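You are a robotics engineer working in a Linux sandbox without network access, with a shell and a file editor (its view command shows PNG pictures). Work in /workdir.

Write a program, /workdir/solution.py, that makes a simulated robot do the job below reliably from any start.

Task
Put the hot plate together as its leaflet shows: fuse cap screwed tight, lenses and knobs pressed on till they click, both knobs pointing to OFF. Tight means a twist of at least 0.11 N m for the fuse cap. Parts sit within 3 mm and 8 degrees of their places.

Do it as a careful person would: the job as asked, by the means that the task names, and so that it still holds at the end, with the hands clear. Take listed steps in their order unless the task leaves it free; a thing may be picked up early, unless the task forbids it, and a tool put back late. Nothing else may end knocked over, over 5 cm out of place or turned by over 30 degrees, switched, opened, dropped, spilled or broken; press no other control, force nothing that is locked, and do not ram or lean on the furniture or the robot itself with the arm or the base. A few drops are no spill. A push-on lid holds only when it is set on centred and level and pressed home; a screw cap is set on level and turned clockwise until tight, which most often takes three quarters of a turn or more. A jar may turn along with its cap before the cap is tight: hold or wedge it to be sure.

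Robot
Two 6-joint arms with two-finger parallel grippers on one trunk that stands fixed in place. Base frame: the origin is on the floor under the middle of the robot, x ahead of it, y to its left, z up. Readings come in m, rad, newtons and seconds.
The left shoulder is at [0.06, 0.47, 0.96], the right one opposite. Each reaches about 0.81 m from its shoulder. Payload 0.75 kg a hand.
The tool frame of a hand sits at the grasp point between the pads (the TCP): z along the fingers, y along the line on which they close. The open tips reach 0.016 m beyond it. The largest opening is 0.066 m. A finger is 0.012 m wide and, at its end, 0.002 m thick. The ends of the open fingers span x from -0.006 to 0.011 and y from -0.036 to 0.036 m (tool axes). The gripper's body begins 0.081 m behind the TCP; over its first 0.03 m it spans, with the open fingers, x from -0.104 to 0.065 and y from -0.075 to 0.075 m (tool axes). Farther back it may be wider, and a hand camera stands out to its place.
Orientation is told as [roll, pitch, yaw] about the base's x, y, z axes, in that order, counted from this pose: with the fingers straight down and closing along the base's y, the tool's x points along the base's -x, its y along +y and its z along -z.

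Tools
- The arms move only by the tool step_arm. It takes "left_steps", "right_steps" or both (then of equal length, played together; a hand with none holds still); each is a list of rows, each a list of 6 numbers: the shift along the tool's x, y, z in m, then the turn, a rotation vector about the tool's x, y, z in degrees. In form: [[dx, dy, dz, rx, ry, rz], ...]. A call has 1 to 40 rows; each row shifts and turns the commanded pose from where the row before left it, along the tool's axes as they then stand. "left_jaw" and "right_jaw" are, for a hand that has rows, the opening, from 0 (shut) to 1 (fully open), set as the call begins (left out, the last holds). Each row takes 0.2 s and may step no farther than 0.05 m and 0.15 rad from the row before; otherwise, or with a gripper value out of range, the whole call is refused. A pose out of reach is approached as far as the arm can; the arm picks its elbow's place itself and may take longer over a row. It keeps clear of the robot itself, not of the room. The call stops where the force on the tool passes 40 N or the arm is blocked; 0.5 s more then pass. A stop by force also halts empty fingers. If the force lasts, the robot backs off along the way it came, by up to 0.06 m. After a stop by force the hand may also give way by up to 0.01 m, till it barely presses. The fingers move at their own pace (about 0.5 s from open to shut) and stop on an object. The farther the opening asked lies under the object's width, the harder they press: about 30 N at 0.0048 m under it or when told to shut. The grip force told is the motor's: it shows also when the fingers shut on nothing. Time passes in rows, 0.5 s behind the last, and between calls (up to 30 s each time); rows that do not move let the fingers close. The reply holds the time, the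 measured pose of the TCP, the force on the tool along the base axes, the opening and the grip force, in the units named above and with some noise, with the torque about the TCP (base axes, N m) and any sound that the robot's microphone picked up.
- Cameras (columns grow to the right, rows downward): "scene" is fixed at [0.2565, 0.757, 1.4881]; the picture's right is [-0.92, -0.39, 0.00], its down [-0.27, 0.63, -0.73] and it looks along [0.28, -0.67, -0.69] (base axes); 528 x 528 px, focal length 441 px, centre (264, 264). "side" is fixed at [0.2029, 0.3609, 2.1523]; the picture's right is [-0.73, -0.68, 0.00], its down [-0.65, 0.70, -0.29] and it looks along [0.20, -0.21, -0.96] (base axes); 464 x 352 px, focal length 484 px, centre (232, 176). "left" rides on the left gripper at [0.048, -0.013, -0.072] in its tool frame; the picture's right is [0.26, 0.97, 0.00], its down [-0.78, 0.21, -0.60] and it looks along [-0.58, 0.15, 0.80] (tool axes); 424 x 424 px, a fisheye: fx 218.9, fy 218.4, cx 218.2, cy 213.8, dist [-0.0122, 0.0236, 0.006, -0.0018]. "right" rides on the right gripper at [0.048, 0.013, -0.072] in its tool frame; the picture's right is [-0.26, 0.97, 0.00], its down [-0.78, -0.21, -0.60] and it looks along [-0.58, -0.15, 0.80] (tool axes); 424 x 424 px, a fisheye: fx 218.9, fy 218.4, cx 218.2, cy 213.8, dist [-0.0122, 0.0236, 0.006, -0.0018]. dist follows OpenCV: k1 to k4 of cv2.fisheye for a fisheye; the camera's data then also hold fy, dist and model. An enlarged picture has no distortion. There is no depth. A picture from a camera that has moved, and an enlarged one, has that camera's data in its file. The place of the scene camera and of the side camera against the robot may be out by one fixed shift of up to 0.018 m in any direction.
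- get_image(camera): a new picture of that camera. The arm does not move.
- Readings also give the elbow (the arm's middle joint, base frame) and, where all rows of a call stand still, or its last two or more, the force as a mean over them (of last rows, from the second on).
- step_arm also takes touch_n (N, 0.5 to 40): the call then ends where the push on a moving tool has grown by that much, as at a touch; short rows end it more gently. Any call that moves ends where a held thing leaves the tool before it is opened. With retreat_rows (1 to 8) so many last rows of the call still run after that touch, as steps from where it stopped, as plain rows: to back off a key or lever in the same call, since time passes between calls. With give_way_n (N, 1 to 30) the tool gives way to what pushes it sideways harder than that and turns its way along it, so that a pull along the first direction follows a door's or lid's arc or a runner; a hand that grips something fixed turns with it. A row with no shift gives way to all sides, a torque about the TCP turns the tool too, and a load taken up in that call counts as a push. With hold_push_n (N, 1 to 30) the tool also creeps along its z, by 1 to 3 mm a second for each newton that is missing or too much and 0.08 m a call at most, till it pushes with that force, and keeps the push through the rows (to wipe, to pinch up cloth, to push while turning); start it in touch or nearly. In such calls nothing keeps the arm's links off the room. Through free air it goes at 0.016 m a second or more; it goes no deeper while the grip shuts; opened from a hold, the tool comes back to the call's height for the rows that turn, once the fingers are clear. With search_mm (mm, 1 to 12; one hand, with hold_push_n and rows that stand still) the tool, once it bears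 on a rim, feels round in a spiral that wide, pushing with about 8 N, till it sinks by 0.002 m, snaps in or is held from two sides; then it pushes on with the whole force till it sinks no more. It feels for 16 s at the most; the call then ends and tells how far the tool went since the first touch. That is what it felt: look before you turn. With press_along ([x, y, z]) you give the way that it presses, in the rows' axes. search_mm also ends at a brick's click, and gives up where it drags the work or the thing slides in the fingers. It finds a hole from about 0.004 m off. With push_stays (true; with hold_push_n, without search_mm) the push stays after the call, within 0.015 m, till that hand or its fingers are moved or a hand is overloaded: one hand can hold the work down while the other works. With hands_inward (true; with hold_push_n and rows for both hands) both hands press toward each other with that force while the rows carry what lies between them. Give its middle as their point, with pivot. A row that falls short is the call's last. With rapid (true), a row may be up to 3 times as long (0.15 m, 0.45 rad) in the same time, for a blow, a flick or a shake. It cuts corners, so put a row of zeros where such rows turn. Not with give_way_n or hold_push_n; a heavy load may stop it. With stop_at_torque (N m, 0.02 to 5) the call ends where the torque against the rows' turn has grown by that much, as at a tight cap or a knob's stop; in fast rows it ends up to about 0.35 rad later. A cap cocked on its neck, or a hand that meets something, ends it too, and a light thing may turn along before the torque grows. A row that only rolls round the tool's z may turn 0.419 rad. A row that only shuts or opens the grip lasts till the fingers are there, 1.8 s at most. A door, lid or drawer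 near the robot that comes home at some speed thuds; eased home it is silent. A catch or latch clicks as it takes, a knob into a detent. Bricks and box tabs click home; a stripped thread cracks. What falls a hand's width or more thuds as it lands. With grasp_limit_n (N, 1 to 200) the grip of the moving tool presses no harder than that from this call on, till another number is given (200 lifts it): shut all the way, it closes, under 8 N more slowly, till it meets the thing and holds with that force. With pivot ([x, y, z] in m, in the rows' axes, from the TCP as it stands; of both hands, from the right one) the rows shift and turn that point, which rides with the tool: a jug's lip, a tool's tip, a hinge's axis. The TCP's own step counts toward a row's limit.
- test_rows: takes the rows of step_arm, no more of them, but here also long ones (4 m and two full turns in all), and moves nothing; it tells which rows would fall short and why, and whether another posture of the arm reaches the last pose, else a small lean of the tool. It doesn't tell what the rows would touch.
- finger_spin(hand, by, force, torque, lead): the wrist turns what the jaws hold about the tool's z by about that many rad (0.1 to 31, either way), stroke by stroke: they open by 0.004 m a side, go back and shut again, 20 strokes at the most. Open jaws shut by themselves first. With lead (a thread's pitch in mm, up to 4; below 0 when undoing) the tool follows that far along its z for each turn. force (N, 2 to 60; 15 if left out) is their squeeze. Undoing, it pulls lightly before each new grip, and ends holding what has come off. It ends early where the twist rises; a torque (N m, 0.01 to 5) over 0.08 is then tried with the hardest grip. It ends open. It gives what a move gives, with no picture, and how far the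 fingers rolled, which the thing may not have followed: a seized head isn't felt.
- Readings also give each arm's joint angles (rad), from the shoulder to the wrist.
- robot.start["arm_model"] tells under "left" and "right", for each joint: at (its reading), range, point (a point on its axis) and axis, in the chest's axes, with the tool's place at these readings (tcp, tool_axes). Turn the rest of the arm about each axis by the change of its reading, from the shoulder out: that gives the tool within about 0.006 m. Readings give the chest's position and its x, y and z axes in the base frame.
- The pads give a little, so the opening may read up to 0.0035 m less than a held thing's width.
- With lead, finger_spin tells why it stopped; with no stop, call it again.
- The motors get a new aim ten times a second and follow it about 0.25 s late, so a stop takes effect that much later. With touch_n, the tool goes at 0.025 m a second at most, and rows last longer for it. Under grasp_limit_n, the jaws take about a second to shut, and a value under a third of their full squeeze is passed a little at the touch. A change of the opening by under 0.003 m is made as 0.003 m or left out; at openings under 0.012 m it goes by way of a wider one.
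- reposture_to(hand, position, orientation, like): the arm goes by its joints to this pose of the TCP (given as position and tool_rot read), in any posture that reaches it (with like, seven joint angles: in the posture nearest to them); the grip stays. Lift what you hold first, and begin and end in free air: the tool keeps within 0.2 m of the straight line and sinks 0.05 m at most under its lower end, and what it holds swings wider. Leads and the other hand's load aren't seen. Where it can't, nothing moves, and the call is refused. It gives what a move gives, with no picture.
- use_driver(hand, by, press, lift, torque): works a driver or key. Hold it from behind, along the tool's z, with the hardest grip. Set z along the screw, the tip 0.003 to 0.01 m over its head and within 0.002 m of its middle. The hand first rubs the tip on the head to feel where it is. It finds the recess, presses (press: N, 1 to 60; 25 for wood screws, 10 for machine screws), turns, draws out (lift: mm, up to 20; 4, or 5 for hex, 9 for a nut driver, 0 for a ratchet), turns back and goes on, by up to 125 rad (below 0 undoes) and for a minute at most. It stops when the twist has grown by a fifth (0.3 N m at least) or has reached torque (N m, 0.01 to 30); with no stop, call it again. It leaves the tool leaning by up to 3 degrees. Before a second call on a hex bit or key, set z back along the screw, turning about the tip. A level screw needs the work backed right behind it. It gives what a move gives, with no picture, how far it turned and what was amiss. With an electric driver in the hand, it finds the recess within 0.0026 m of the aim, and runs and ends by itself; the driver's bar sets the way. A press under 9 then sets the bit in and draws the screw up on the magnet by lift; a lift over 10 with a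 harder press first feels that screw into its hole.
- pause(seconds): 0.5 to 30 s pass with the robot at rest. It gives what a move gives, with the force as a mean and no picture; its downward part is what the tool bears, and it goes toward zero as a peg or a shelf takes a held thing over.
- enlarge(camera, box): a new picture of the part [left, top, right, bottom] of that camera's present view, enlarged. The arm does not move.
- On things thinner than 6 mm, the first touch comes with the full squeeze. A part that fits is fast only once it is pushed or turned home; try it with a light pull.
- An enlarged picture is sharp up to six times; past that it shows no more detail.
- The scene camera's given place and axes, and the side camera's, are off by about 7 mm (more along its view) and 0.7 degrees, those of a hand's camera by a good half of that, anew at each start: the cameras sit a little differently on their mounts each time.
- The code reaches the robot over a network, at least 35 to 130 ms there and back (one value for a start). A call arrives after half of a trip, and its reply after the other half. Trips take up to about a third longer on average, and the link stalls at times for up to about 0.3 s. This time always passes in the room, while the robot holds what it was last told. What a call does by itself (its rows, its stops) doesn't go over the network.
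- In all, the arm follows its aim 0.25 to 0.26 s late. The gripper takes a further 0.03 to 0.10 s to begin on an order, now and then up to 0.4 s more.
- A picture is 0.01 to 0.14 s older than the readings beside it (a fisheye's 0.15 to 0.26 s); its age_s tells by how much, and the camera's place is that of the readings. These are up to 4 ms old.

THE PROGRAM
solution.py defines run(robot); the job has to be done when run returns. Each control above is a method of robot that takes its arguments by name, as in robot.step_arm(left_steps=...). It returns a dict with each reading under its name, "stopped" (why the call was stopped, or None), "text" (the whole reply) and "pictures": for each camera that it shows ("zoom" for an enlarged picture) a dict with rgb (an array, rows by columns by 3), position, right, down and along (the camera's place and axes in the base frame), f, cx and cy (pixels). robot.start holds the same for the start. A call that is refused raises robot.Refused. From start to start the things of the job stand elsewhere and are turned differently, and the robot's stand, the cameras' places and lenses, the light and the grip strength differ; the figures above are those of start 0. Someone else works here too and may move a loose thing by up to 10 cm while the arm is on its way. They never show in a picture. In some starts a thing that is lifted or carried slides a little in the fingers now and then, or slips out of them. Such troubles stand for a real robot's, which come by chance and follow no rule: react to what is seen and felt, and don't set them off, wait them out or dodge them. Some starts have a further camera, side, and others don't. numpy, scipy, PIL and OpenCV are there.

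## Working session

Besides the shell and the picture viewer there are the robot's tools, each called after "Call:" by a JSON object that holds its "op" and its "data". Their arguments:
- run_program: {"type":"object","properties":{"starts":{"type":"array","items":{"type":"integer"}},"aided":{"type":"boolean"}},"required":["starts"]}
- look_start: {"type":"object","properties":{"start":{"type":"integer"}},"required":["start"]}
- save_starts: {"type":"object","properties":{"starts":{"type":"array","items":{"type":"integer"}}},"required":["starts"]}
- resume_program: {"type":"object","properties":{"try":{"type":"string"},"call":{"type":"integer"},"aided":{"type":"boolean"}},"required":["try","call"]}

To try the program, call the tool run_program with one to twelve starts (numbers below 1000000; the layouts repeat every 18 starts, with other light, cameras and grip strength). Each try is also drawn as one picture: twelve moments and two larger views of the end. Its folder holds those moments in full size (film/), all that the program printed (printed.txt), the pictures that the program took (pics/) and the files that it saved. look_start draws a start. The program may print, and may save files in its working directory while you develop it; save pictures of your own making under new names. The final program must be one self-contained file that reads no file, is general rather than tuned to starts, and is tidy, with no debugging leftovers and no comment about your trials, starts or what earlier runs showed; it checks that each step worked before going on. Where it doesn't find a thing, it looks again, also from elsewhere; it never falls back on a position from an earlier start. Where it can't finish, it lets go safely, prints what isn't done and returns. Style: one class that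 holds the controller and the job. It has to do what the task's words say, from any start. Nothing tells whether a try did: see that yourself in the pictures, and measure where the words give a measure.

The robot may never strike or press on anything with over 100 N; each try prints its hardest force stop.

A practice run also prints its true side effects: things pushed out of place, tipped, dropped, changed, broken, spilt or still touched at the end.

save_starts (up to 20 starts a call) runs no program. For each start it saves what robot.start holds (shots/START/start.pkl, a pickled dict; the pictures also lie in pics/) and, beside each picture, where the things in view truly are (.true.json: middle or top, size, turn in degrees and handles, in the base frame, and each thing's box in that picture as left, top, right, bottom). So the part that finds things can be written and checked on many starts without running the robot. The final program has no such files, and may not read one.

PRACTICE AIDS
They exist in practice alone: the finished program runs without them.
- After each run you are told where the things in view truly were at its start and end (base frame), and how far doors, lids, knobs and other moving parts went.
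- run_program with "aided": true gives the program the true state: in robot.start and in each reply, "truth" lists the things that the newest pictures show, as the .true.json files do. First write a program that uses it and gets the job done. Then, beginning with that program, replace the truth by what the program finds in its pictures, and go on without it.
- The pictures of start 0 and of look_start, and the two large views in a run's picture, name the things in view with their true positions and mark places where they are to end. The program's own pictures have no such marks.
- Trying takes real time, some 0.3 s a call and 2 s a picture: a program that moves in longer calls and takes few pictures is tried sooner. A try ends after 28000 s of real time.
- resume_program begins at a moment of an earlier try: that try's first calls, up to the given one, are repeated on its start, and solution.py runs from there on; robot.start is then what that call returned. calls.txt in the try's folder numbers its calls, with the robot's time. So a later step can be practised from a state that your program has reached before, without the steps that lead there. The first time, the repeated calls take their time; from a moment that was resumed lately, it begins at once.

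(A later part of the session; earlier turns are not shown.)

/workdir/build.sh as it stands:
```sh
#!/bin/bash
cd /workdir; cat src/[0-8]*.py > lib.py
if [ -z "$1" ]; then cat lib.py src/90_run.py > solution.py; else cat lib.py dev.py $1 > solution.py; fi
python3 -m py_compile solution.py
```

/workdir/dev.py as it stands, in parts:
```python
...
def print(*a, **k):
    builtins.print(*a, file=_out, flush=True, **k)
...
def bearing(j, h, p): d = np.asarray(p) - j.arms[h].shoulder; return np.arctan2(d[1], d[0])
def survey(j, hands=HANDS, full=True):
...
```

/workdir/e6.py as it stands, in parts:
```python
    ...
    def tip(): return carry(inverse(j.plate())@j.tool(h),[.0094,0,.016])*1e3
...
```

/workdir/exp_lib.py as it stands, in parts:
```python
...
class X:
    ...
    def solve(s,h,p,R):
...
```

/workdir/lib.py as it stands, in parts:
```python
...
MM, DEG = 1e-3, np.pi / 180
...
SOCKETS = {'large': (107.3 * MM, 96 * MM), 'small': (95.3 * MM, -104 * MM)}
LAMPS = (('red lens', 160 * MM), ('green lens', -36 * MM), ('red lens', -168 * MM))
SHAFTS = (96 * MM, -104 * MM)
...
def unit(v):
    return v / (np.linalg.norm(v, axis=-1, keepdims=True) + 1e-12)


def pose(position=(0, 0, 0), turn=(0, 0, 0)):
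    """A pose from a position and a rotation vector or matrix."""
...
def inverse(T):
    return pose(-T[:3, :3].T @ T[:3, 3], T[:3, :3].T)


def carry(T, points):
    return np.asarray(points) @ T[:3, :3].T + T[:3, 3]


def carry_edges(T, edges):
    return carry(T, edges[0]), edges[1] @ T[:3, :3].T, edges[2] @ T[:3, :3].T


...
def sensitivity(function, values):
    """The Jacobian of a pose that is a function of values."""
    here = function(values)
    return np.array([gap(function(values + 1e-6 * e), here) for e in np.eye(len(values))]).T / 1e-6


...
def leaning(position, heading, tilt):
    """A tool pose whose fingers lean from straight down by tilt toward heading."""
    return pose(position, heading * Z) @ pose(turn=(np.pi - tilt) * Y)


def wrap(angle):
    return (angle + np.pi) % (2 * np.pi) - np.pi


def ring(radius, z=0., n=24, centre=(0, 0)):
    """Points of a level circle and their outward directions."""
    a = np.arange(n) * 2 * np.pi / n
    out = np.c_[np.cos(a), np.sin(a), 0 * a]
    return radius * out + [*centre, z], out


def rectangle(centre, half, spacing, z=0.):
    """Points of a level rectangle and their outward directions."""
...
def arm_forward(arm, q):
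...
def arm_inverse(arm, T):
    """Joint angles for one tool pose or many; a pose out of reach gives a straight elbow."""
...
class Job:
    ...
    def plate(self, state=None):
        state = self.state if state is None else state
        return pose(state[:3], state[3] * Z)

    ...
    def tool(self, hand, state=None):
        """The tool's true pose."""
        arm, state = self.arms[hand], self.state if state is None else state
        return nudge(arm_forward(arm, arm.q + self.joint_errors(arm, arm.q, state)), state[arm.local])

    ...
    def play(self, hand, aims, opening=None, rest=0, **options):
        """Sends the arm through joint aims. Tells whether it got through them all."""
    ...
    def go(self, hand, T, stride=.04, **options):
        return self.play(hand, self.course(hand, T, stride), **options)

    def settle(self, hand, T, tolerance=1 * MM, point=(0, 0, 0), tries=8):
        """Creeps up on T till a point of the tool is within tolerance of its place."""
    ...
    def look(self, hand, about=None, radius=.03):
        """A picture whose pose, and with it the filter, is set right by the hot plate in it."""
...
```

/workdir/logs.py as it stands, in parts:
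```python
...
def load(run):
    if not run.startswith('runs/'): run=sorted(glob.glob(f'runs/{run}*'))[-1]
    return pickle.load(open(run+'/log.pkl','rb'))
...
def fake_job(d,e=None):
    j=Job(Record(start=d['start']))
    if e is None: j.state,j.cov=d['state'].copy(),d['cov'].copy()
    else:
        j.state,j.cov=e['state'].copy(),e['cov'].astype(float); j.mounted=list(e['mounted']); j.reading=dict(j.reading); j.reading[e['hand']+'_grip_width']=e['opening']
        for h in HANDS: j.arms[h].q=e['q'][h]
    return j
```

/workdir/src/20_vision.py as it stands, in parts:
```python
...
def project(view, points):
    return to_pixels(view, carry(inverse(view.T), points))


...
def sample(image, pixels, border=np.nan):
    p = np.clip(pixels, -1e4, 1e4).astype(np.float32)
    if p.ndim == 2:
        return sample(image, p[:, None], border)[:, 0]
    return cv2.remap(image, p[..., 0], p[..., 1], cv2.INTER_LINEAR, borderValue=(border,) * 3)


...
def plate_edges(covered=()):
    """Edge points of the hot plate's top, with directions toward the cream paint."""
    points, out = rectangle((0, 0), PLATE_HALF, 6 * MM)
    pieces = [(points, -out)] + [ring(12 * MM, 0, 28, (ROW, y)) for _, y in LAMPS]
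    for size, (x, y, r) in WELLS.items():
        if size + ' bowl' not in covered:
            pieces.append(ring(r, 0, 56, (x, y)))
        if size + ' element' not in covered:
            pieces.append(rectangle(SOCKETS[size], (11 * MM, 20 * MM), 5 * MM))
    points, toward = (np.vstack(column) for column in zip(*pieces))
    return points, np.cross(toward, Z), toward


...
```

```bash
cd /workdir; grep -v '^left\|^chest\|^right_\(joint\|elbow\|grip\|finger\|tool\)' runs/011_start9/out.txt | cut -c1-260
```

```text
plate True [0.49  0.075 0.812 0.048]
right fingers True [-3.081 -1.722  0.724  2.093 -4.729  0.785] [-3.137 -3.311 -2.865  2.099 -4.98  -1.125]
start tip [-74.2 -43.8   7.9] lag [-2.  -0.5  9.7  2.3 -9.4 -5.5] F [2.6, 5.2, 3.0] [-0.2, 0.19, -0.07] None 22.2
A0 tip [-74.  -43.6   5.4] lag [-2.1  3.9  5.7  3.1 -5.9 -4.7] F [0.98, 1.09, 3.19] [-0.09, 0.14, -0.05] None 23.4
A1 tip [-74.3 -44.2   0.9] lag [ -2.1   1.5   9.8   3.  -13.3  -4.2] F [-5.24, -7.59, 2.94] [-0.24, 0.23, -0.07] None 24.6
A2 tip [-73.3 -43.2   0. ] lag [ -2.    4.6  13.3   3.2 -14.   -4.4] F [-3.03, -3.78, 4.85] [-0.21, 0.25, -0.03] None 25.8
A3 tip [-72.5 -42.5  -0.4] lag [ -1.6   8.5  17.4   2.9 -17.2  -3.4] F [-1.8, -3.09, 8.81] [-0.26, 0.33, -0.03] None 27.1
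A4 tip [-71.9 -41.1  -0.5] lag [ -2.   13.6  19.7   2.3 -17.6  -2.8] F [1.35, 2.12, 12.54] [-0.31, 0.36, -0.08] None 28.3
A5 tip [-71.2 -40.6  -0.7] lag [ -1.8  21.2  17.4   2.5 -16.2  -2.6] F [2.58, 3.4, 15.61] [-0.38, 0.44, -0.01] None 29.5
A6 tip [-70.7 -40.   -0.6] lag [ -1.8  26.9  19.6   2.1 -20.   -1.7] F [-5.82, -8.14, 17.61] [-0.43, 0.47, -0.04] None 30.7
A7 tip [-69.5 -38.3  -0.5] lag [ -2.1  31.7  22.8   2.9 -19.   -1.5] F [-2.35, -3.02, 19.37] [-0.45, 0.49, -0.03] None 31.9
A8 tip [-68.8 -37.3  -0.6] lag [ -2.2  37.6  23.7   2.2 -19.1  -1.2] F [-3.5, -4.45, 22.81] [-0.47, 0.54, -0.06] None 33.1
A9 tip [-67.7 -35.8  -0.6] lag [ -2.3  42.4  26.6   2.5 -18.6  -0.3] F [-3.51, -4.43, 25.64] [-0.48, 0.53, -0.06] None 34.3
A10 tip [-66.8 -34.7  -0.7] lag [ -2.1  48.4  26.9   1.8 -17.8  -0.4] F [-1.65, -1.26, 28.97] [-0.61, 0.55, -0.04] None 35.5
A11 tip [-66.  -33.7  -0.7] lag [ -2.2  54.2  28.3   2.1 -18.9   0.2] F [-4.98, -5.75, 29.8] [-0.59, 0.61, -0.06] None 36.7
A12 tip [-65.6 -32.7  -0.8] lag [ -2.5  60.7  28.1   1.6 -19.4   0.9] F [-7.77, -9.89, 31.5] [-0.57, 0.61, -0.05] None 38.0
A13 tip [-64.5 -31.5  -0.8] lag [ -2.3  66.8  28.5   1.4 -17.9   0.5] F [-11.29, -14.92, 34.51] [-0.61, 0.67, -0.07] None 39.2
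up0 tip [-64.2 -33.2   0. ] lag [-1.  55.4 26.6  4.5 -9.8 -1.8] F [6.55, 8.7, -2.66] [0.24, -0.2, 0.04] None 40.9
up1 tip [-66.1 -35.4  -0.2] lag [-0.9 43.9 23.7  3.8 -9.6 -2.3] F [8.57, 11.41, -5.43] [0.21, -0.25, 0.05] None 42.1
up2 tip [-67.  -36.2   9.4] lag [ -1.3  48.9  19.3   4.4 -10.3  -3.2] F [7.21, 9.42, -5.41] [0.24, -0.24, 0.04] None 43.4
up3 tip [-68.  -37.4  16.1] lag [-1.  49.7 14.3  3.4 -9.4 -2.3] F [3.76, 5.0, -5.87] [0.19, -0.22, 0.05] None 44.5
up4 tip [-68.7 -37.9  22. ] lag [ -1.1  45.6  15.4   2.8 -10.2  -2.1] F [1.83, 2.71, -6.86] [0.18, -0.23, 0.04] None 45.8
up5 tip [-68.8 -37.9  30.2] lag [ -1.1  44.6  18.    3.  -11.6  -1.6] F [1.96, 2.75, -6.12] [0.2, -0.24, 0.01] None 47.0
up6 tip [-68.8 -37.7  38.2] lag [ -1.3  41.8  23.7   3.5 -14.4  -2.3] F [1.86, 2.54, -6.21] [0.19, -0.24, 0.02] None 48.2
start tip [-74.3 -44.2   8.7] lag [ -2.3  55.5  27.1  -3.8 -20.9   0.7] F [4.4, 6.8, -2.9] [-0.11, 0.17, -0.04] None 51.8
B tip [-72.9 -43.2   8.6] lag [  -2.2  160.9   27.8   -5.6 -118.     8.3] F [-3.3, -4.8, 0.5] [0.31, -0.14, 0.01] stopped in row 3 (right hand): the force on the tool changed by as much as was asked; the commanded pose now lies on the row's line, as far along 
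clock: 53.0
right_position: [0.4349, 0.0263, 0.8414]
right_contact_force: [-3.3, -4.8, 0.5]
right_torque: [0.31, -0.14, 0.01]
right joints allow a turn about the tool's z of: [3.142, -2.967]
stopped in row 3 (right hand): the force on the tool changed by as much as was asked; the commanded pose now lies on the row's line, as far along as the tool got
B rest tip [-72.1 -43.8   7.2] lag [  -2.2  160.7   23.    -0.7 -111.7    7.8] F [4.1, 5.27, -0.39] [-0.21, 0.22, -0.05] None 54.2
B up 40 tip [-75.3 -47.7  35.2] lag [  -2.4  124.9   54.4    1.7 -124.6    4.3] F [1.16, 1.91, -5.96] [0.25, -0.17, 0.04] None 56.1
start tip [-73.2 -44.4  -0.3] lag [-0.5 33.4  2.8 -2.2  6.8  0.3] F [-1.1, -2.2, 2.7] [0.18, -0.13, 0.02] None 58.9
C tip [-69.6 -40.2  -0.7] lag [ 0.1 30.   3.6 -2.2 35.   0.5] F [-6.43, -8.57, 17.35] [-0.55, 0.46, -0.03] None 61.6
clock: 61.6
right_position: [0.4375, 0.0292, 0.8325]
right_contact_force: [-10.0, -14.4, 22.2]
right_mean force: [-6.43, -8.57, 17.35]
right_torque: [-0.55, 0.46, -0.03]
right joints allow a turn about the tool's z of: [3.142, -2.967]
C rest tip [-69.5 -40.   -0.6] lag [ 0.1 29.9  3.8 -2.3 35.8  0.5] F [-10.39, -14.24, 21.89] [-0.48, 0.45, -0.01] None 62.8
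C up 40 tip [-76.7 -48.7  -0.5] lag [ -0.6 -18.8 -29.6   0.6  60.3  -5.9] F [0.02, 0.07, -3.52] [0.19, -0.25, 0.02] None 64.6
start tip [-74.4 -44.8  -0.5] lag [ 2.3 10.1 15.   2.9 -8.   4.3] F [9.9, 13.4, 3.5] [-0.35, 0.16, 0.03] None 71.3
D tip [-72.9 -40.6  -0.6] lag [  1.2  11.5   7.8   0.7  21.4 -18.1] F [0.6, 0.67, 10.75] [-0.2, 0.25, -0.02] None 88.9
clock: 88.9
right_position: [0.4345, 0.0285, 0.8325]
right_contact_force: [-2.8, -5.7, 9.8]
right_mean force: [0.6, 0.67, 10.75]
right_torque: [-0.2, 0.25, -0.02]
right joints allow a turn about the tool's z of: [2.967, -2.967]
the right tool went since the first touch: [0.0011, 0.0023, 0.0]
D rest tip [-72.8 -40.5  -0.6] lag [  1.1  11.4   8.    1.1  21.5 -18.2] F [2.92, 3.04, 11.72] [-0.36, 0.36, -0.05] None 90.1
D up 40 tip [-80.2 -47.6   6.8] lag [ -1.1 -28.6 -18.    1.8  33.3  -6.6] F [1.78, 2.76, -6.66] [0.23, -0.25, 0.06] None 91.9
[[ 1.     0.002  0.     0.501]
 [-0.002  1.     0.     0.057]
 [ 0.     0.     1.     0.813]
 [ 0.     0.     0.     1.   ]] [[ 1.     0.     0.     0.5  ]
 [-0.     1.     0.     0.057]
 [ 0.     0.     1.     0.815]
 [ 0.     0.     0.     1.   ]]
```

```bash
cd /workdir; cat > k2.py <<'E'
from logs import *
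d=load('runs/011_start9'); j=fake_job(d); h='right'; a=j.arms[h]
C=[c for c in d['calls'] if c['tag']=='press'+h][:14]
for c,n in zip(C,C[1:]):
    q=c[h][1]; aim=n[h][0]; R=c['reply']; lag=aim-q
    J=sensitivity(lambda q:arm_forward(a,q)@pose([.0094,0,.016]),q); b=q[0]*a.sense; u=np.array([np.cos(b),np.sin(b),0]); w=np.cross(Z,u)
    A=np.array([J[:3,[1,2,4]].T@u,J[2,[1,2,4]]]).T
    F=np.array(R[h+'_mean force']); M=np.array(R[h+'_torque'])
    f=-np.linalg.solve(A[:2],lag[[1,2]]*[265,227])
    print(lag[[1,2,4]]*1e3,'read',np.round([F@u,F@w,F[2],M@w],2),'aloha',f,'wrist tq',round(-A[2]@f,2),'tau from read',-A@[F@u,F[2]])
print(A,q)
E
python3 k2.py; python3 - <<'E'
import sys; sys.path.insert(0,'/workdir')
import os; os.chdir('/workdir')
from logs import *
d=load('runs/011_start9'); print(d['start']['arm_model']['right'].keys()); print([k for k in d['start'].keys()])
E
```

```text
[ 3.886  5.75  -5.915] read [ 1.46 -0.15  3.19  0.16] aloha [3.556 0.863] wrist tq 0.79 tau from read [2.173 1.519 0.483]
[  1.462   9.849 -13.311] read [-9.22 -0.24  2.94  0.33] aloha [ 9.868 -1.684] wrist tq 1.97 tau from read [ 0.481 -1.617 -1.763]
[  4.649  13.331 -13.974] read [-4.84  0.22  4.85  0.32] aloha [11.431 -0.694] wrist tq 2.34 tau from read [ 2.293  0.295 -0.737]
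[  8.498  17.367 -17.238] read [-3.56 -0.37  8.81  0.4 ] aloha [13.131  0.547] wrist tq 2.76 tau from read [ 4.934  2.04  -0.238]
[ 13.625  19.74  -17.584] read [ 2.51  0.16 12.54  0.46] aloha [12.035  2.993] wrist tq 2.68 tau from read [8.144 5.085 1.255]
[ 21.155  17.429 -16.19 ] read [ 4.27 -0.08 15.61  0.57] aloha [3.929 8.103] wrist tq 1.3 tau from read [10.318  6.676  1.82 ]
[ 26.867  19.616 -20.034] read [-10.01  -0.1   17.61   0.62] aloha [ 2.172 10.939] wrist tq 1.11 tau from read [ 9.494  3.304 -1.002]
[ 31.747  22.802 -19.04 ] read [-3.82  0.12 19.37  0.65] aloha [ 2.105 12.993] wrist tq 1.25 tau from read [11.529  5.727  0.423]
[ 37.623  23.677 -19.145] read [-5.66  0.2  22.81  0.7 ] aloha [-1.278 16.244] wrist tq 0.78 tau from read [13.437  6.443  0.293]
[ 42.412  26.598 -18.582] read [-5.65  0.22 25.64  0.7 ] aloha [-1.603 18.295] wrist tq 0.87 tau from read [15.256  7.492  0.523]
[ 48.368  26.921 -17.771] read [-1.99  0.59 28.97  0.82] aloha [-5.706 21.718] wrist tq 0.29 tau from read [17.916  9.755  1.537]
[ 54.239  28.268 -18.898] read [-7.58  0.63 29.8   0.84] aloha [-8.616 24.816] wrist tq -0.07 tau from read [17.662  8.494  0.486]
[ 60.749  28.058 -19.394] read [-12.57   0.45  31.5    0.82] aloha [-13.756  28.695] wrist tq -0.81 tau from read [18.041  7.713 -0.377]
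[[-0.146 -0.631]
 [-0.285 -0.359]
 [-0.204 -0.07 ]] [ 0.941  0.901  0.943 -0.057  0.925 -0.064]
dict_keys(['at', 'range', 'point', 'axis', 'slides', 'tcp', 'tool_axes'])
['stopped', 'text', 'clock', 'left_position', 'left_tool_rot', 'left_contact_force', 'left_torque', 'left_grip_width', 'left_finger_force', 'left_joint angles', 'left_elbow', 'right_position', 'right_tool_rot', 'right_contact_force', 'right_torque', 'right_grip_width', 'right_finger_force', 'right_joint angles', 'right_elbow', 'chest position', 'chest axes', 'truth', 'pictures', 'arm_model']
```

```bash
cd /workdir; cat > e7.py <<'E'
def body(j):
    h='right'; survey(j,(h,)); a=j.arms[h]; P=j.plate()
    p=carry(P,[-.065,-.0,.024]); b=bearing(j,h,p); u=np.array([np.cos(b),np.sin(b),0]); w=np.cross(Z,u); T=leaning(p,b,15*DEG)
    def rep(t):
        R=j.reading; tip=carry(j.tool(h),[.0094,0,.016])-p; F=np.array(R[h+'_mean force']); M=np.array(R[h+'_torque'])
        print(t,'tip',np.round([tip@u*1e3,tip@w*1e3,tip[2]*1e3+24],1),'lag',((a.aim-a.q)*1e3).round(1),'F',np.round([F@u,F@w,F[2]],1),'M',np.round([M@u,M@w,M[2]],2),R['stopped'])
    def move(d): j.play(h,[arm_inverse(a,pose(d)@arm_forward(a,a.aim))],rest=2)
    j.go(h,T,opening=0); j.settle(h,T); j.look(h); j.settle(h,T); j.tag='press'+h
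    for k in range(7): move(-.004*Z); rep('down')
    for n,d,s in ((10,-u,'in'),(14,u,'out'),(5,-u,'in'),(8,w,'left'),(14,-w,'right')):
        for k in range(n): move(d*.003); rep(s)
    for k in range(6): move(.01*Z); rep('up')
E
./build.sh e7.py
```

```text
(no output)
```

Call:
{"op": "run_program", "data": {"starts": [9], "aided": true}}

```text
start 9: the program ran to its end; ended at 110 s after 97 calls; force stops 0; side effects: none; picture: runs/012_start9/film.png
truly, at the start (base frame, m): large chrome bowl middle [0.38, 0.37, 0.768], turned -90.0 degrees; large heating element middle [0.558, 0.37, 0.77], turned -90.0 degrees; small chrome bowl middle [0.379, -0.282, 0.768], turned 120.0 degrees; small heating element middle [0.558, -0.26, 0.77], turned -90.0 degrees; cartridge fuse middle [0.327, 0.075, 0.776], turned -90.0 degrees; control knob middle [0.304, 0.155, 0.763], turned -80.0 degrees; control knob middle [0.307, -0.126, 0.763], turned 87.0 degrees; red lamp lens middle [0.3, 0.099, 0.76], turned -77.0 degrees; red lamp lens middle [0.351, 0.15, 0.76], turned 171.0 degrees; green lamp lens middle [0.327, -0.07, 0.76], turned -90.0 degrees; fuse cap middle [0.343, 0.019, 0.764], turned 32.0 degrees; hot plate middle [0.512, 0.055, 0.788], turned -90.0 degrees; hot plate parts board middle [0.475, 0.055, 0.755], turned -90.0 degrees; hot plate leaflet middle [0.777, 0.237, 0.873], turned -88.0 degrees
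truly, at the end (base frame, m): large chrome bowl middle [0.38, 0.37, 0.768], turned -90.0 degrees; large heating element middle [0.558, 0.37, 0.77], turned -90.0 degrees; small chrome bowl middle [0.379, -0.282, 0.768], turned 120.0 degrees; small heating element middle [0.558, -0.26, 0.77], turned -90.0 degrees; cartridge fuse middle [0.327, 0.075, 0.776], turned -90.0 degrees; control knob middle [0.304, 0.155, 0.763], turned -80.0 degrees; control knob middle [0.307, -0.126, 0.763], turned 87.0 degrees; red lamp lens middle [0.3, 0.099, 0.76], turned -77.0 degrees; red lamp lens middle [0.351, 0.15, 0.76], turned 171.0 degrees; green lamp lens middle [0.327, -0.07, 0.76], turned -90.0 degrees; fuse cap middle [0.343, 0.019, 0.764], turned 32.0 degrees; hot plate middle [0.512, 0.055, 0.788], turned -90.0 degrees; hot plate parts board middle [0.475, 0.055, 0.755], turned -90.0 degrees; folded teal t-shirt middle [0.485, 0.585, 0.771], turned -89.0 degrees; folded teal t-shirt middle [0.495, 0.589, 0.75], turned -91.0 degrees; yellow towel middle [0.767, -0.121, 0.766], its own corners [[0.714, -0.011, 0.778], [0.736, -0.074, 0.745], [0.72, -0.201, 0.768], [0.876, -0.096, 0.778]], 22% lying open
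```

```bash
cd /workdir; cat runs/012_start9/out.txt | tr -s ' ' | cut -c1-200
```

```text
plate True [0.486 0.075 0.82 0.057]
right fingers True [-3.054 -1.709 0.151 2.579 -5.064 0.702] [-3.1 -3.268 -2.842 2.47 -5.355 -0.952]
down tip [-5.9 -2.5 3.4] lag [ 3.7 -29.8 25.7 0.7 -19.9 8.7] F [ 0.2 0. -2.5] M [-0.04 0.09 0.01] None
down tip [-4.7 -2.4 -0.6] lag [ 3.4 -30.7 26.7 0.5 -14.4 8.3] F [21.4 0.2 -0.4] M [-0.05 0.35 0.02] None
down tip [-3.5 -2.5 -0.3] lag [ 3.5 -29. 36.9 0.5 -20.9 8.8] F [12.9 0.1 0.2] M [-0.06 0.28 0.05] None
down tip [-3.1 -2.5 -0.7] lag [ 3.7 -16.9 23.8 -0.1 -13.4 7.1] F [20.5 0.2 4.5] M [0.04 0.44 0.02] None
down tip [-2. -2.5 -0.7] lag [ 3.8 -14. 30.5 -0.4 -17.2 6.7] F [14.3 -0.2 5.1] M [0.08 0.37 0.01] None
down tip [-1.2 -2.5 -0.9] lag [ 3.8 -7.7 29.6 -0.9 -17. 7.9] F [16.3 -0.1 8.7] M [ 0.07 0.49 -0.01] None
down tip [-0.6 -2.5 -0.9] lag [ 3.6 -2.3 31.6 -0.4 -20.6 7.7] F [14.7 -0.1 10.4] M [0.08 0.53 0. ] None
in tip [-0.6 -2.3 -0.8] lag [ 3.3 -6.3 38.1 -1. -11.3 8.5] F [18.2 -0. 8.8] M [0.12 0.37 0. ] None
in tip [-1.7 -2.2 -0.8] lag [ 3.2 -11.6 47.5 -1.1 -10.3 6.3] F [22. 0.1 6.8] M [ 0.17 0.3 -0.06] None
in tip [-4.8 -2. -0.9] lag [ 3.1 -9.9 44.1 -2.5 -9.1 6.3] F [21.8 -0.4 6.6] M [ 0.16 0.29 -0.01] None
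in tip [-8.2 -2.1 -1. ] lag [ 3. -6.5 37.4 -1.6 -6.2 5.7] F [22.1 0.1 6.7] M [ 0.12 0.29 -0.04] None
in tip [-11. -2.1 -1. ] lag [ 2.9 -6.2 37.1 -1.9 -5.8 5.4] F [21.6 0.1 6.4] M [ 0.13 0.26 -0.02] None
in tip [-13.6 -2. -1.2] lag [ 2.8 -6.4 36.5 -2.6 -4. 6. ] F [21.7 -0.1 6.4] M [ 0.1 0.18 -0.06] None
in tip [-16.5 -2. -0.9] lag [ 2.6 -7. 39.1 -1.7 -7.3 5. ] F [21. -0.1 6.4] M [ 0.15 0.21 -0.03] None
in tip [-19.4 -1.8 -1.1] lag [ 2.3 -7.2 39.1 -2.3 -7.2 6.5] F [20.4 -0.3 6.5] M [ 0.16 0.31 -0.07] None
in tip [-21.8 -1.9 -1. ] lag [ 2.4 -8.1 41. -2.7 -6.9 6.3] F [20.4 0.1 6.4] M [ 0.14 0.18 -0.01] None
in tip [-25.4 -1.9 -1.1] lag [ 2.1 -3.4 31.7 -1.8 -1.1 5.3] F [19.9 -0. 6.7] M [ 0.12 0.28 -0.04] None
out tip [-26.5 -2.1 -1.1] lag [ 2.2 7.4 12.4 -0.8 -2.1 4.2] F [-14.1 -0.6 3.6] M [ 0.07 -0.26 -0.01] None
out tip [-25.1 -1.9 -1.1] lag [ 1.8 8.1 12. -0.3 -9.9 3.6] F [-19. -0.3 6.2] M [ 0.08 -0.15 0.01] None
out tip [-21.7 -2.1 -0.9] lag [ 2. 7. 14.4 0.7 -10.5 2. ] F [-19.8 -0.5 6.7] M [ 0.1 -0.07 -0.01] None
out tip [-18.5 -2.3 -1. ] lag [ 2.3 4.5 19.1 1.3 -13.4 1.4] F [-19.9 -0.4 6.7] M [ 0.02 -0.02 -0.03] None
out tip [-15.6 -2.2 -1.1] lag [ 2. 5.6 16.1 1.9 -10.8 1.4] F [-20.4 -0.4 6.6] M [ 0.01 -0.12 0.02] None
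out tip [-13. -2. -1.] lag [ 1.6 6.3 15.1 2.3 -11.8 1.9] F [-20.7 -0. 6.6] M [-0.05 -0.05 -0.01] None
out tip [-9. -2.1 -1. ] lag [ 2.1 0.2 26.4 1.6 -16.2 2.8] F [-21.4 0.1 6.2] M [-0.04 -0.08 0.01] None
out tip [-6.6 -2. -0.9] lag [ 2. 2.2 23. 1.9 -16. 3. ] F [-21.5 0.1 5.4] M [-0.06 -0.12 -0.04] None
out tip [-3.6 -2.2 -0.8] lag [ 2.3 1.5 24.5 2.2 -16.6 3.3] F [-21.9 0. 5.7] M [-0.04 -0.14 -0.04] None
out tip [-0.3 -1.9 -1. ] lag [ 2.2 -2.4 31.3 1.7 -19. 3.1] F [-21.2 -0.1 5.8] M [-0.06 -0.1 0.01] None
out tip [ 2.5 -1.9 -0.8] lag [ 2.2 -5.3 37.8 2.1 -23.8 2.3] F [-20.4 -0.2 5.9] M [-0.07 -0.17 -0.02] None
out tip [ 5.8 -2. -0.6] lag [ 2.7 -17.9 63.6 1.6 -36.8 1.7] F [-15.5 -0. 6.9] M [-0.06 -0.03 0.01] None
out tip [12.4 -1.6 22.4] lag [ 2.2 44.8 7.5 2.3 -5.8 0.6] F [-25.8 -0.2 10.2] M [-0.09 -0.31 0.03] None
out tip [12.5 -1.7 22.6] lag [ 2.1 87.7 -77.5 3.4 36.9 -2.1] F [-24.7 -0.1 12. ] M [-0.07 -0.33 -0.01] None
in tip [ 9.4 -1.6 11. ] lag [ 2.1 -9.4 82.6 1.5 -44.8 4.1] F [-14.1 -0.2 9.8] M [-0.1 -0.21 -0.01] None
in tip [ 6.9 -1.4 -0.6] lag [ 1.9 -17.4 60.6 0.7 -20.3 6.7] F [14.2 0.1 7.2] M [0.06 0.35 0.03] None
in tip [ 4.7 -1.4 -0.7] lag [ 2. -14.3 53.9 -0.6 -13.6 5.8] F [19.9 -0.2 6.6] M [0.16 0.29 0. ] None
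in tip [ 1.6 -1.2 -0.8] lag [ 1.8 -10.4 46. -1. -10.2 6. ] F [21.7 -0.5 6.6] M [ 0.16 0.27 -0.05] None
in tip [-2. -1. -1.] lag [ 1.7 -2. 28.9 -2.2 -0.2 5.4] F [21.8 -0.2 7.4] M [ 0.15 0.29 -0.01] None
left tip [-3.2 -1.2 -0.9] lag [ 6. -1.3 28.7 0.1 -6.3 5.6] F [-10.2 -1.3 4.1] M [ 0.13 -0.29 0.03] None
left tip [-3.5 -1. -0.9] lag [10.1 -1.5 29.5 0.4 -8.8 6.9] F [-15.7 -1.4 4.1] M [ 0.12 -0.31 0.04] None
left tip [-3.6 -0.9 -1. ] lag [ 14.4 -2.8 32.1 1.3 -11.1 6.8] F [-17.8 -2.4 4. ] M [ 0.1 -0.32 0.02] None
left tip [-3.6 -0.8 -0.8] lag [ 18.4 -2.7 32.3 2.7 -11.5 8.2] F [ 9.2 -1.5 7. ] M [ 0.12 0.32 -0.01] None
left tip [-3.5 -0.4 -0.7] lag [ 22.2 -1.9 30.9 3.1 -10.3 8.8] F [-14.8 -2.6 4.4] M [ 0.06 -0.32 -0.01] None
left tip [-3.5 -0.2 -0.8] lag [ 26. -2.4 31.7 4.9 -10.9 9.5] F [ 3.5 -2.7 6. ] M [0.06 0.14 0.02] None
left tip [-3.4 -0.2 -0.7] lag [ 30.2 -2.1 31.2 5.9 -10.4 9.7] F [13.7 -3. 7.4] M [0.07 0.33 0.01] None
left tip [-3.4 0.1 -0.7] lag [33.9 -0.9 29.1 7.4 -8.9 9.4] F [-8.2 -3.7 5.1] M [ 0.05 -0.22 0.04] None
right tip [-3.8 1.6 -0.9] lag [ 26.6 -2. 30.9 8.5 -12. 4.1] F [-13.5 -3.1 4.3] M [-0.09 -0.21 0.03] None
right tip [-3.9 1.9 -0.8] lag [ 21.5 -3. 33.3 8.8 -14.1 3.7] F [-8.7 -2.6 4.9] M [-0.06 0.01 0.01] None
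right tip [-4.1 2.3 -0.7] lag [ 16.3 -3.4 34.5 8.7 -16.1 3.9] F [-16.7 -2.1 4.5] M [-0.13 -0.2 0.03] None
right tip [-4.1 2.2 -0.7] lag [ 11.8 -4.1 36. 8.7 -17.1 1.5] F [ 3.8 -1.4 7.2] M [-0.09 0.36 -0.06] None
right tip [-4.2 2.3 -0.8] lag [ 7.6 -4.1 35.8 6.9 -17.4 1.5] F [-12.7 -1.2 5.4] M [-0.05 -0.22 0.01] None
right tip [-4.1 2.1 -0.9] lag [ 4.4 -4.5 36.2 3.2 -17. 1.4] F [14.5 -0. 8.9] M [-0.06 0.41 -0.09] None
right tip [-4.2 2.2 -0.8] lag [ -0.3 -3.7 34.9 3.6 -17.1 0.7] F [-8. -0.1 6.7] M [-0.03 -0.23 -0.03] None
right tip [-4.2 2.2 -0.8] lag [ -4.6 -3.9 35.2 2.5 -17. -1. ] F [10.8 0.8 8.2] M [-0.02 0.39 -0.05] None
right tip [-4.2 2.2 -0.9] lag [ -8.5 -3.7 34.7 0. -17.2 0.2] F [-9.4 0.9 6.2] M [-0. -0.1 -0.04] None
right tip [-4.2 2.1 -0.8] lag [-12.6 -3.7 34.8 -1.1 -17.4 -0.4] F [-19. 1. 5.2] M [-0.05 -0.24 0.03] None
right tip [-4.1 2. -0.9] lag [-16.4 -6. 39.4 -3.1 -20.9 -0.5] F [-20.9 1.5 6.5] M [-0.03 -0.07 -0.01] None
right tip [-3.9 1.9 -1. ] lag [-20.9 -6.9 40.9 -3. -21.6 -3.1] F [-18.2 2. 5.7] M [-0.05 -0.11 -0.02] None
right tip [-3.5 1.1 -0.8] lag [-23. -9.1 45.6 -6.8 -23.8 0.7] F [-13.3 2.8 6.2] M [ 0.03 0.26 -0.02] None
right tip [-3.4 0.9 -0.9] lag [-27.6 -8.5 44.1 -6.1 -22.5 -1.5] F [8.5 3.1 8.4] M [ 0.01 0.48 -0.06] None
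up tip [-6.2 -9.6 -1.1] lag [-11.7 -17.2 29.3 -4.2 -12.4 1.8] F [-10. 1.7 0.9] M [ 0.12 -0.21 -0.01] None
up tip [ -9.7 -17.1 0.6] lag [ 0. -23.4 16.5 -3.2 -10. 2.4] F [-9.5 0.4 -3. ] M [ 0.07 -0.27 -0.05] None
up tip [-10.4 -17. 7.5] lag [ 0.2 -27.2 14.2 -3.3 -8.6 1.7] F [-5.5 0.1 -3.9] M [ 0.02 -0.31 -0.01] None
up tip [-10.7 -17. 15.7] lag [ 0.2 -28. 10.2 -2.7 -6. -0.1] F [-2.3 -0.1 -3.9] M [ 0.05 -0.26 -0.04] None
up tip [ -9.9 -17.1 28.6] lag [ 0.2 -25.2 13.6 -1.9 -8. 1.3] F [-5.7 0.3 -4.2] M [-0.03 -0.33 0.01] None
up tip [ -8.3 -17.1 48.6] lag [ 0.1 -15.4 25.6 -1.2 -16.5 -0.8] F [-14.9 0.1 -2. ] M [ 0.03 -0.31 0. ] None
```

```bash
cd /workdir
cat > src/00_head.py <<'E'
"""Assembles the hot plate: bowls, heating elements, fuse, fuse cap, lamp lenses, knobs.

The hand cameras measure the hot plate in every picture; a Kalman filter turns that into
the arms' true poses. Parts are found by colour and followed by fitting their outlines.
Lengths are in metres, angles in radians, and a pose is a 4 x 4 matrix in the base frame.
"""
from types import SimpleNamespace as Record

import cv2
import numpy as np
from scipy.spatial.transform import Rotation

MM, DEG = 1e-3, np.pi / 180
X, Y, Z = np.eye(3)

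# The arms.
HANDS = {'left': 1, 'right': -1}
JOINTS = [0, 1, 3, 4, 5, 6]
PLAY = np.array([3., 22., 7., 3., 4., 4.]) * 1e-3       # dead band of each joint
STIFFNESS = np.array([50., 265., 300., 12., 45., 10.])  # N m per rad
FULL_OPENING = 66 * MM
TIP = np.array([4.5, 0, 16]) * MM                       # between the fingers' ends, in the tool's frame
# Sections of a finger along the tool's z: z, least x, greatest x, thickness.
FINGER = np.array([[16, -.5, 9.5, 2], [-15, -11, 16, 16], [-40, -17, 20, 32], [-70, -17, 22, 36]]) * MM
# Straight edges of a fingertip: start, end, outward direction.
FINGER_EDGES = np.array([[(9.4, 0, 16), (-.4, 0, 16), (0, -1, 1)], [(-.4, 0, 16), (-7.45, 2, -4), (-1, -1, 0)],
                         [(9.45, 2.1, 16), (13.5, 11.05, -4), (1, 1, 1)]]) * MM

# The hot plate and its parts board, from the middle of the plate's top; x runs to the back.
PLATE_HALF = np.array([135., 200.]) * MM
BOARD, TABLE = -60 * MM, -72 * MM
BOARD_MIDDLE, BOARD_HALF = np.array([-36., 0]) * MM, np.array([180., 420.]) * MM
TABLE_FRONT = -245 * MM
WELLS = {'large': (12 * MM, 96 * MM, 65 * MM), 'small': (12 * MM, -104 * MM, 53 * MM)}
STANDS = {'large': (30 * MM, 315 * MM), 'small': (30 * MM, -315 * MM)}
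FUSE_RING = (-184 * MM, 20 * MM)
ROW = -100 * MM
LAMPS = (('red lens', 160 * MM), ('green lens', -36 * MM), ('red lens', -168 * MM))
SHAFTS = (96 * MM, -104 * MM)
FUSE_HOLDER = 22 * MM
E
cat > src/15_shapes.py <<'E'


def make_shape(kind, profile, rims, grips, tilts, **more):
    """A part's model, in mm about its own z: its half section and the circles that show as edges.

    Each of grips is (offset along the closing line, height, depth between the fingers).
    """
    profile = np.array(profile, float)
    solid = np.zeros((int(profile[:, 0].max() * 10) + 12, int(profile[:, 1].max() * 10) + 12), np.uint8)
    cv2.fillPoly(solid, [np.round(profile[:, ::-1] * 10).astype(np.int32) + [4, 0]], 1)
    headings = np.arange(0, 360, 10) * DEG
    grasps = [[[pose(height * MM * Z) @ leaning((0, 0, 0), heading, tilt * DEG)
                @ pose(np.array([0, offset, depth]) * MM - TIP) for heading in headings]
               for tilt in tilts] for offset, height, depth in grips]
    radius, height = profile.max(0) * MM
    hull = np.vstack([ring(r, z, 16)[0] for r, z in cv2.convexHull(profile.astype(np.float32))[:, 0] * MM])
    return Record(**{**dict(kind=kind, profile=profile * MM, rims=np.array(rims) * MM, radius=radius, height=height,
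                            solid=cv2.erode(solid, np.ones((5, 5), np.uint8)), grasps=np.array(grasps), hull=hull,
                            middle=height / 2 * Z, keyed=False, size=None), **more})


def bowl_shape(size):
    r = WELLS[size][2] / MM + 12
    return make_shape('bowl', [(12, 0), (r - 25, 0), (r - 13.5, 22), (r, 22), (r, 31), (r - 1, 32), (r - 3, 32),
                               (r - 4, 24), (r - 15.4, 24), (r - 25.9, 2), (12, 2)],
                      [(r, 31), (r - 15.4, 24), (r - 25.9, 2), (12, 2)],
                      [(r - 1.8, 30.5, 2.5), (1.8 - r, 30.5, 2.5)], range(-30, 46, 5), width=3.6 * MM, size=size)


def element_shape(size):
    r = WELLS[size][2] / MM + 12
    hull = np.vstack([ring(r - 8, 18, 16)[0], ring(r - 8, 34, 16)[0],
                      [(r + x, y, z) for x in (7.5, 27.5) for y in (-17, 17) for z in (10, 34)]]) * MM
    turns, pitch = {'large': (3, 10 * MM), 'small': (2, 9 * MM)}[size]
    return make_shape('element', [(0, 18), (r, 18), (r, 34), (0, 34)], [], [(0, 32, 2.5)], range(-30, 46, 5),
                      width=23 * MM, size=size, keyed=True, hull=hull, turns=turns, pitch=pitch,
                      middle=np.array([15, 0, 28]) * MM)


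def make_shapes():
    any_tilt = range(-180, 180, 5)
    lens = make_shape('lens', [(0, 11), (4.5, 11), (4.5, .8), (5.35, 0), (8, 0), (8, 13.5), (6, 14.65), (3, 15.65), (0, 16)],
                      [(8, 13.5), (8, 0), (5.35, 0), (4.5, .8)], [(0, 8.5, 3)], any_tilt, width=16 * MM)
    fuse = make_shape('fuse', [(0, 0), (4.1, 0), (5, 1), (5, 8), (4.7, 8), (4.7, 40), (5, 40), (5, 47), (4.1, 48), (0, 48)],
                      [(5, 1), (5, 47)], [(0, 42, 1.5)], any_tilt, width=10 * MM)
    cap = make_shape('cap', [(0, 20), (9.5, 20), (9.5, 0), (13.45, 0), (13.45, 24), (12.5, 25), (0, 25)],
                     [(13.45, 0), (13.45, 24), (10, 0)], [(0, 15, 6)], any_tilt, width=27 * MM)
    knob = make_shape('knob', [(0, 0), (17.5, 0), (17.5, 4), (13.1, 4), (13.1, 19.5), (11.7, 22), (0, 22)],
                      [(17.5, 0), (17.5, 4), (13.1, 19.5), (11.7, 22)], [(0, 13, 4)], any_tilt,
                      width=26 * MM, keyed=True)
    return {**{size + ' bowl': bowl_shape(size) for size in WELLS},
            **{size + ' element': element_shape(size) for size in WELLS},
            'fuse': fuse, 'fuse cap': cap, 'red lens': lens, 'green lens': lens, 'knob': knob}


def turned_edges(shape, eye):
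    """The edges of a round part that are seen from eye."""
    pieces = []
    for r, z in shape.rims:
        points, out = ring(r, z, int(np.clip(r / MM * 4, 20, 64)))
        pieces.append((points, np.cross(out, Z), out))
    for (r0, z0), (r1, z1) in zip(shape.profile, shape.profile[1:]):
        cosine = (r0 + (r1 - r0) * (eye[2] - z0) / max(z1 - z0, 1e-9)) / np.hypot(eye[0], eye[1])
        if z1 - z0 > 3 * MM and abs(cosine) < 1 and shape.kind != 'bowl':
            t = np.linspace(.1, .9, int((z1 - z0) / (1.5 * MM)))[:, None]
            for angle in np.arctan2(eye[1], eye[0]) + np.array([-1, 1]) * np.arccos(cosine):
                out = np.array([np.cos(angle), np.sin(angle), 0])
                low, high = r0 * out + z0 * Z, r1 * out + z1 * Z
                pieces.append((low + t * (high - low), unit(high - low) + 0 * t, out + 0 * t))
    points, along, out = (np.vstack(column) for column in zip(*pieces))
    steps = np.geomspace(.4 * MM, 2 * shape.radius + shape.height, 48)
    probes = (points[:, None] + unit(eye - points)[:, None] * steps[:, None]) / (.1 * MM)
    r = np.clip(np.hypot(probes[..., 0], probes[..., 1]).astype(int), 0, shape.solid.shape[0] - 1)
    z = np.clip(np.round(probes[..., 2]).astype(int) + 4, 0, shape.solid.shape[1] - 1)
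    seen = ~shape.solid[r, z].any(1)
    return points[seen], along[seen], out[seen]


def element_edges(shape, eye):
    """The edges of a heating element's coil, hub, plug and spokes that are seen from eye."""
    angle = np.linspace(.1, shape.turns * 2 * np.pi - .5, 30 * shape.turns)
    out = np.c_[np.cos(angle), np.sin(angle), 0 * angle]
    coil, along = out * (34.1 * MM + shape.pitch * angle[:, None] / (2 * np.pi)) + 30.7 * MM * Z, np.cross(Z, out)
    side = unit(np.cross(along, eye - coil))
    side *= np.sign(np.sum(side * out, 1))[:, None]
    apart = np.sum(side * out, 1) * shape.pitch > 7.4 * MM
    pieces = []
    for sign, free in ((1, angle > angle[-1] - 2 * np.pi), (-1, angle < 2 * np.pi)):
        pieces.append([column[apart | free] for column in (coil + sign * 3.45 * MM * side, along, side)])
    for points, out in (ring(11.5 * MM, 34 * MM),
                        rectangle((shape.radius + 17.6 * MM, 0), (10 * MM, 16.9 * MM), 3 * MM, 33.8 * MM)):
        pieces.append((points, np.cross(out, Z), out))
    for spoke in -ring(1, 0, 3)[1]:
        across = np.cross(Z, spoke) * np.sign(np.cross(Z, spoke) @ eye)
        r = np.r_[np.array([17, 20, 23, 26]) * MM, shape.radius - np.array([7.5, 9]) * MM][:, None]
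        for offset in (26 * MM * Z - MM * across, 18 * MM * Z + MM * across):
            pieces.append((r * spoke + offset, spoke + 0 * r, across + 0 * r))
    return [np.vstack(column) for column in zip(*pieces)]


def part_edges(shape, T, view):
    edges = element_edges if shape.kind == 'element' else turned_edges
    return carry_edges(T, edges(shape, carry(inverse(T), view.T[:3, 3])))


def tool_points(opening):
    """Points on the fingers and on the underside of the gripper's body, in the tool's frame."""
    fingers = []
    for z in np.array([16, 9, 2, -6, -15, -28, -40, -55, -70]) * MM:
        low, high, thick = (np.interp(-z, -FINGER[:, 0], column) for column in FINGER.T[1:])
        fingers += [(x, side * (opening / 2 + y), z) for x in (low, (low + high) / 2, high)
                    for y in (0, thick) for side in (-1, 1)]
    body = [(x, y, z) for x in np.linspace(-104, 65, 8) for y in np.linspace(-75, 75, 7) for z in (-81,)]
    body += [(x, y, -111) for x in (-104, 65) for y in np.linspace(-75, 75, 7)]
    body += [(x, y, -66) for x in (35, 62) for y in (-30, 0, 30)]
    return np.array(fingers), np.array(body) * MM
E
python3 - <<'E'
s=open('/workdir/src/20_vision.py').read()
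s=s.replace("pieces.append(rectangle(SOCKETS[size], (11 * MM, 20 * MM), 5 * MM))","pieces.append(rectangle((x + r + 30.3 * MM, y), (11 * MM, 20 * MM), 5 * MM))")
s+='''

def cover(mask, view, points):
    """Marks the pixels that the hull of the points hides."""
    pixels = np.clip(project(view, points), -3000, 3000)
    cv2.fillConvexPoly(mask, cv2.convexHull(np.round(pixels).astype(np.int32)), 1)
    return mask


def spread_of(T, shifts, turns):
    """A pose's covariance from its spreads along and about the axes of T, in mm and degrees."""
    R = np.kron(np.eye(2), T[:3, :3])
    return R @ np.diag(np.r_[np.ones(3) * shifts * MM, np.ones(3) * turns * DEG] ** 2) @ R.T


def pointer_angle(view, T):
    """The angle about a knob's axis from its x to its white line, or None."""
    angle = np.arange(360) * DEG
    r = np.arange(5, 10.6, .5)[:, None, None] * MM
    pixels = project(view, carry(T, r * np.c_[np.cos(angle), np.sin(angle), 0 * angle] + 22 * MM * Z))
    light = sample(np.where(view.hidden > 0, np.nan, view.rgb.mean(2)).astype(np.float32), pixels)
    ridge = np.nan_to_num(light - np.maximum(np.roll(light, 18, 1), np.roll(light, -18, 1))).mean(0)
    near = ridge.argmax() + np.arange(-14, 15)
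    weight = np.maximum(ridge[near % 360] - ridge.max() / 2, 0)
    return wrap(weight @ near / weight.sum() * DEG) if ridge.max() > 15 else None
'''
open('/workdir/src/20_vision.py','w').write(s)
E
```

```text
(no output)
```

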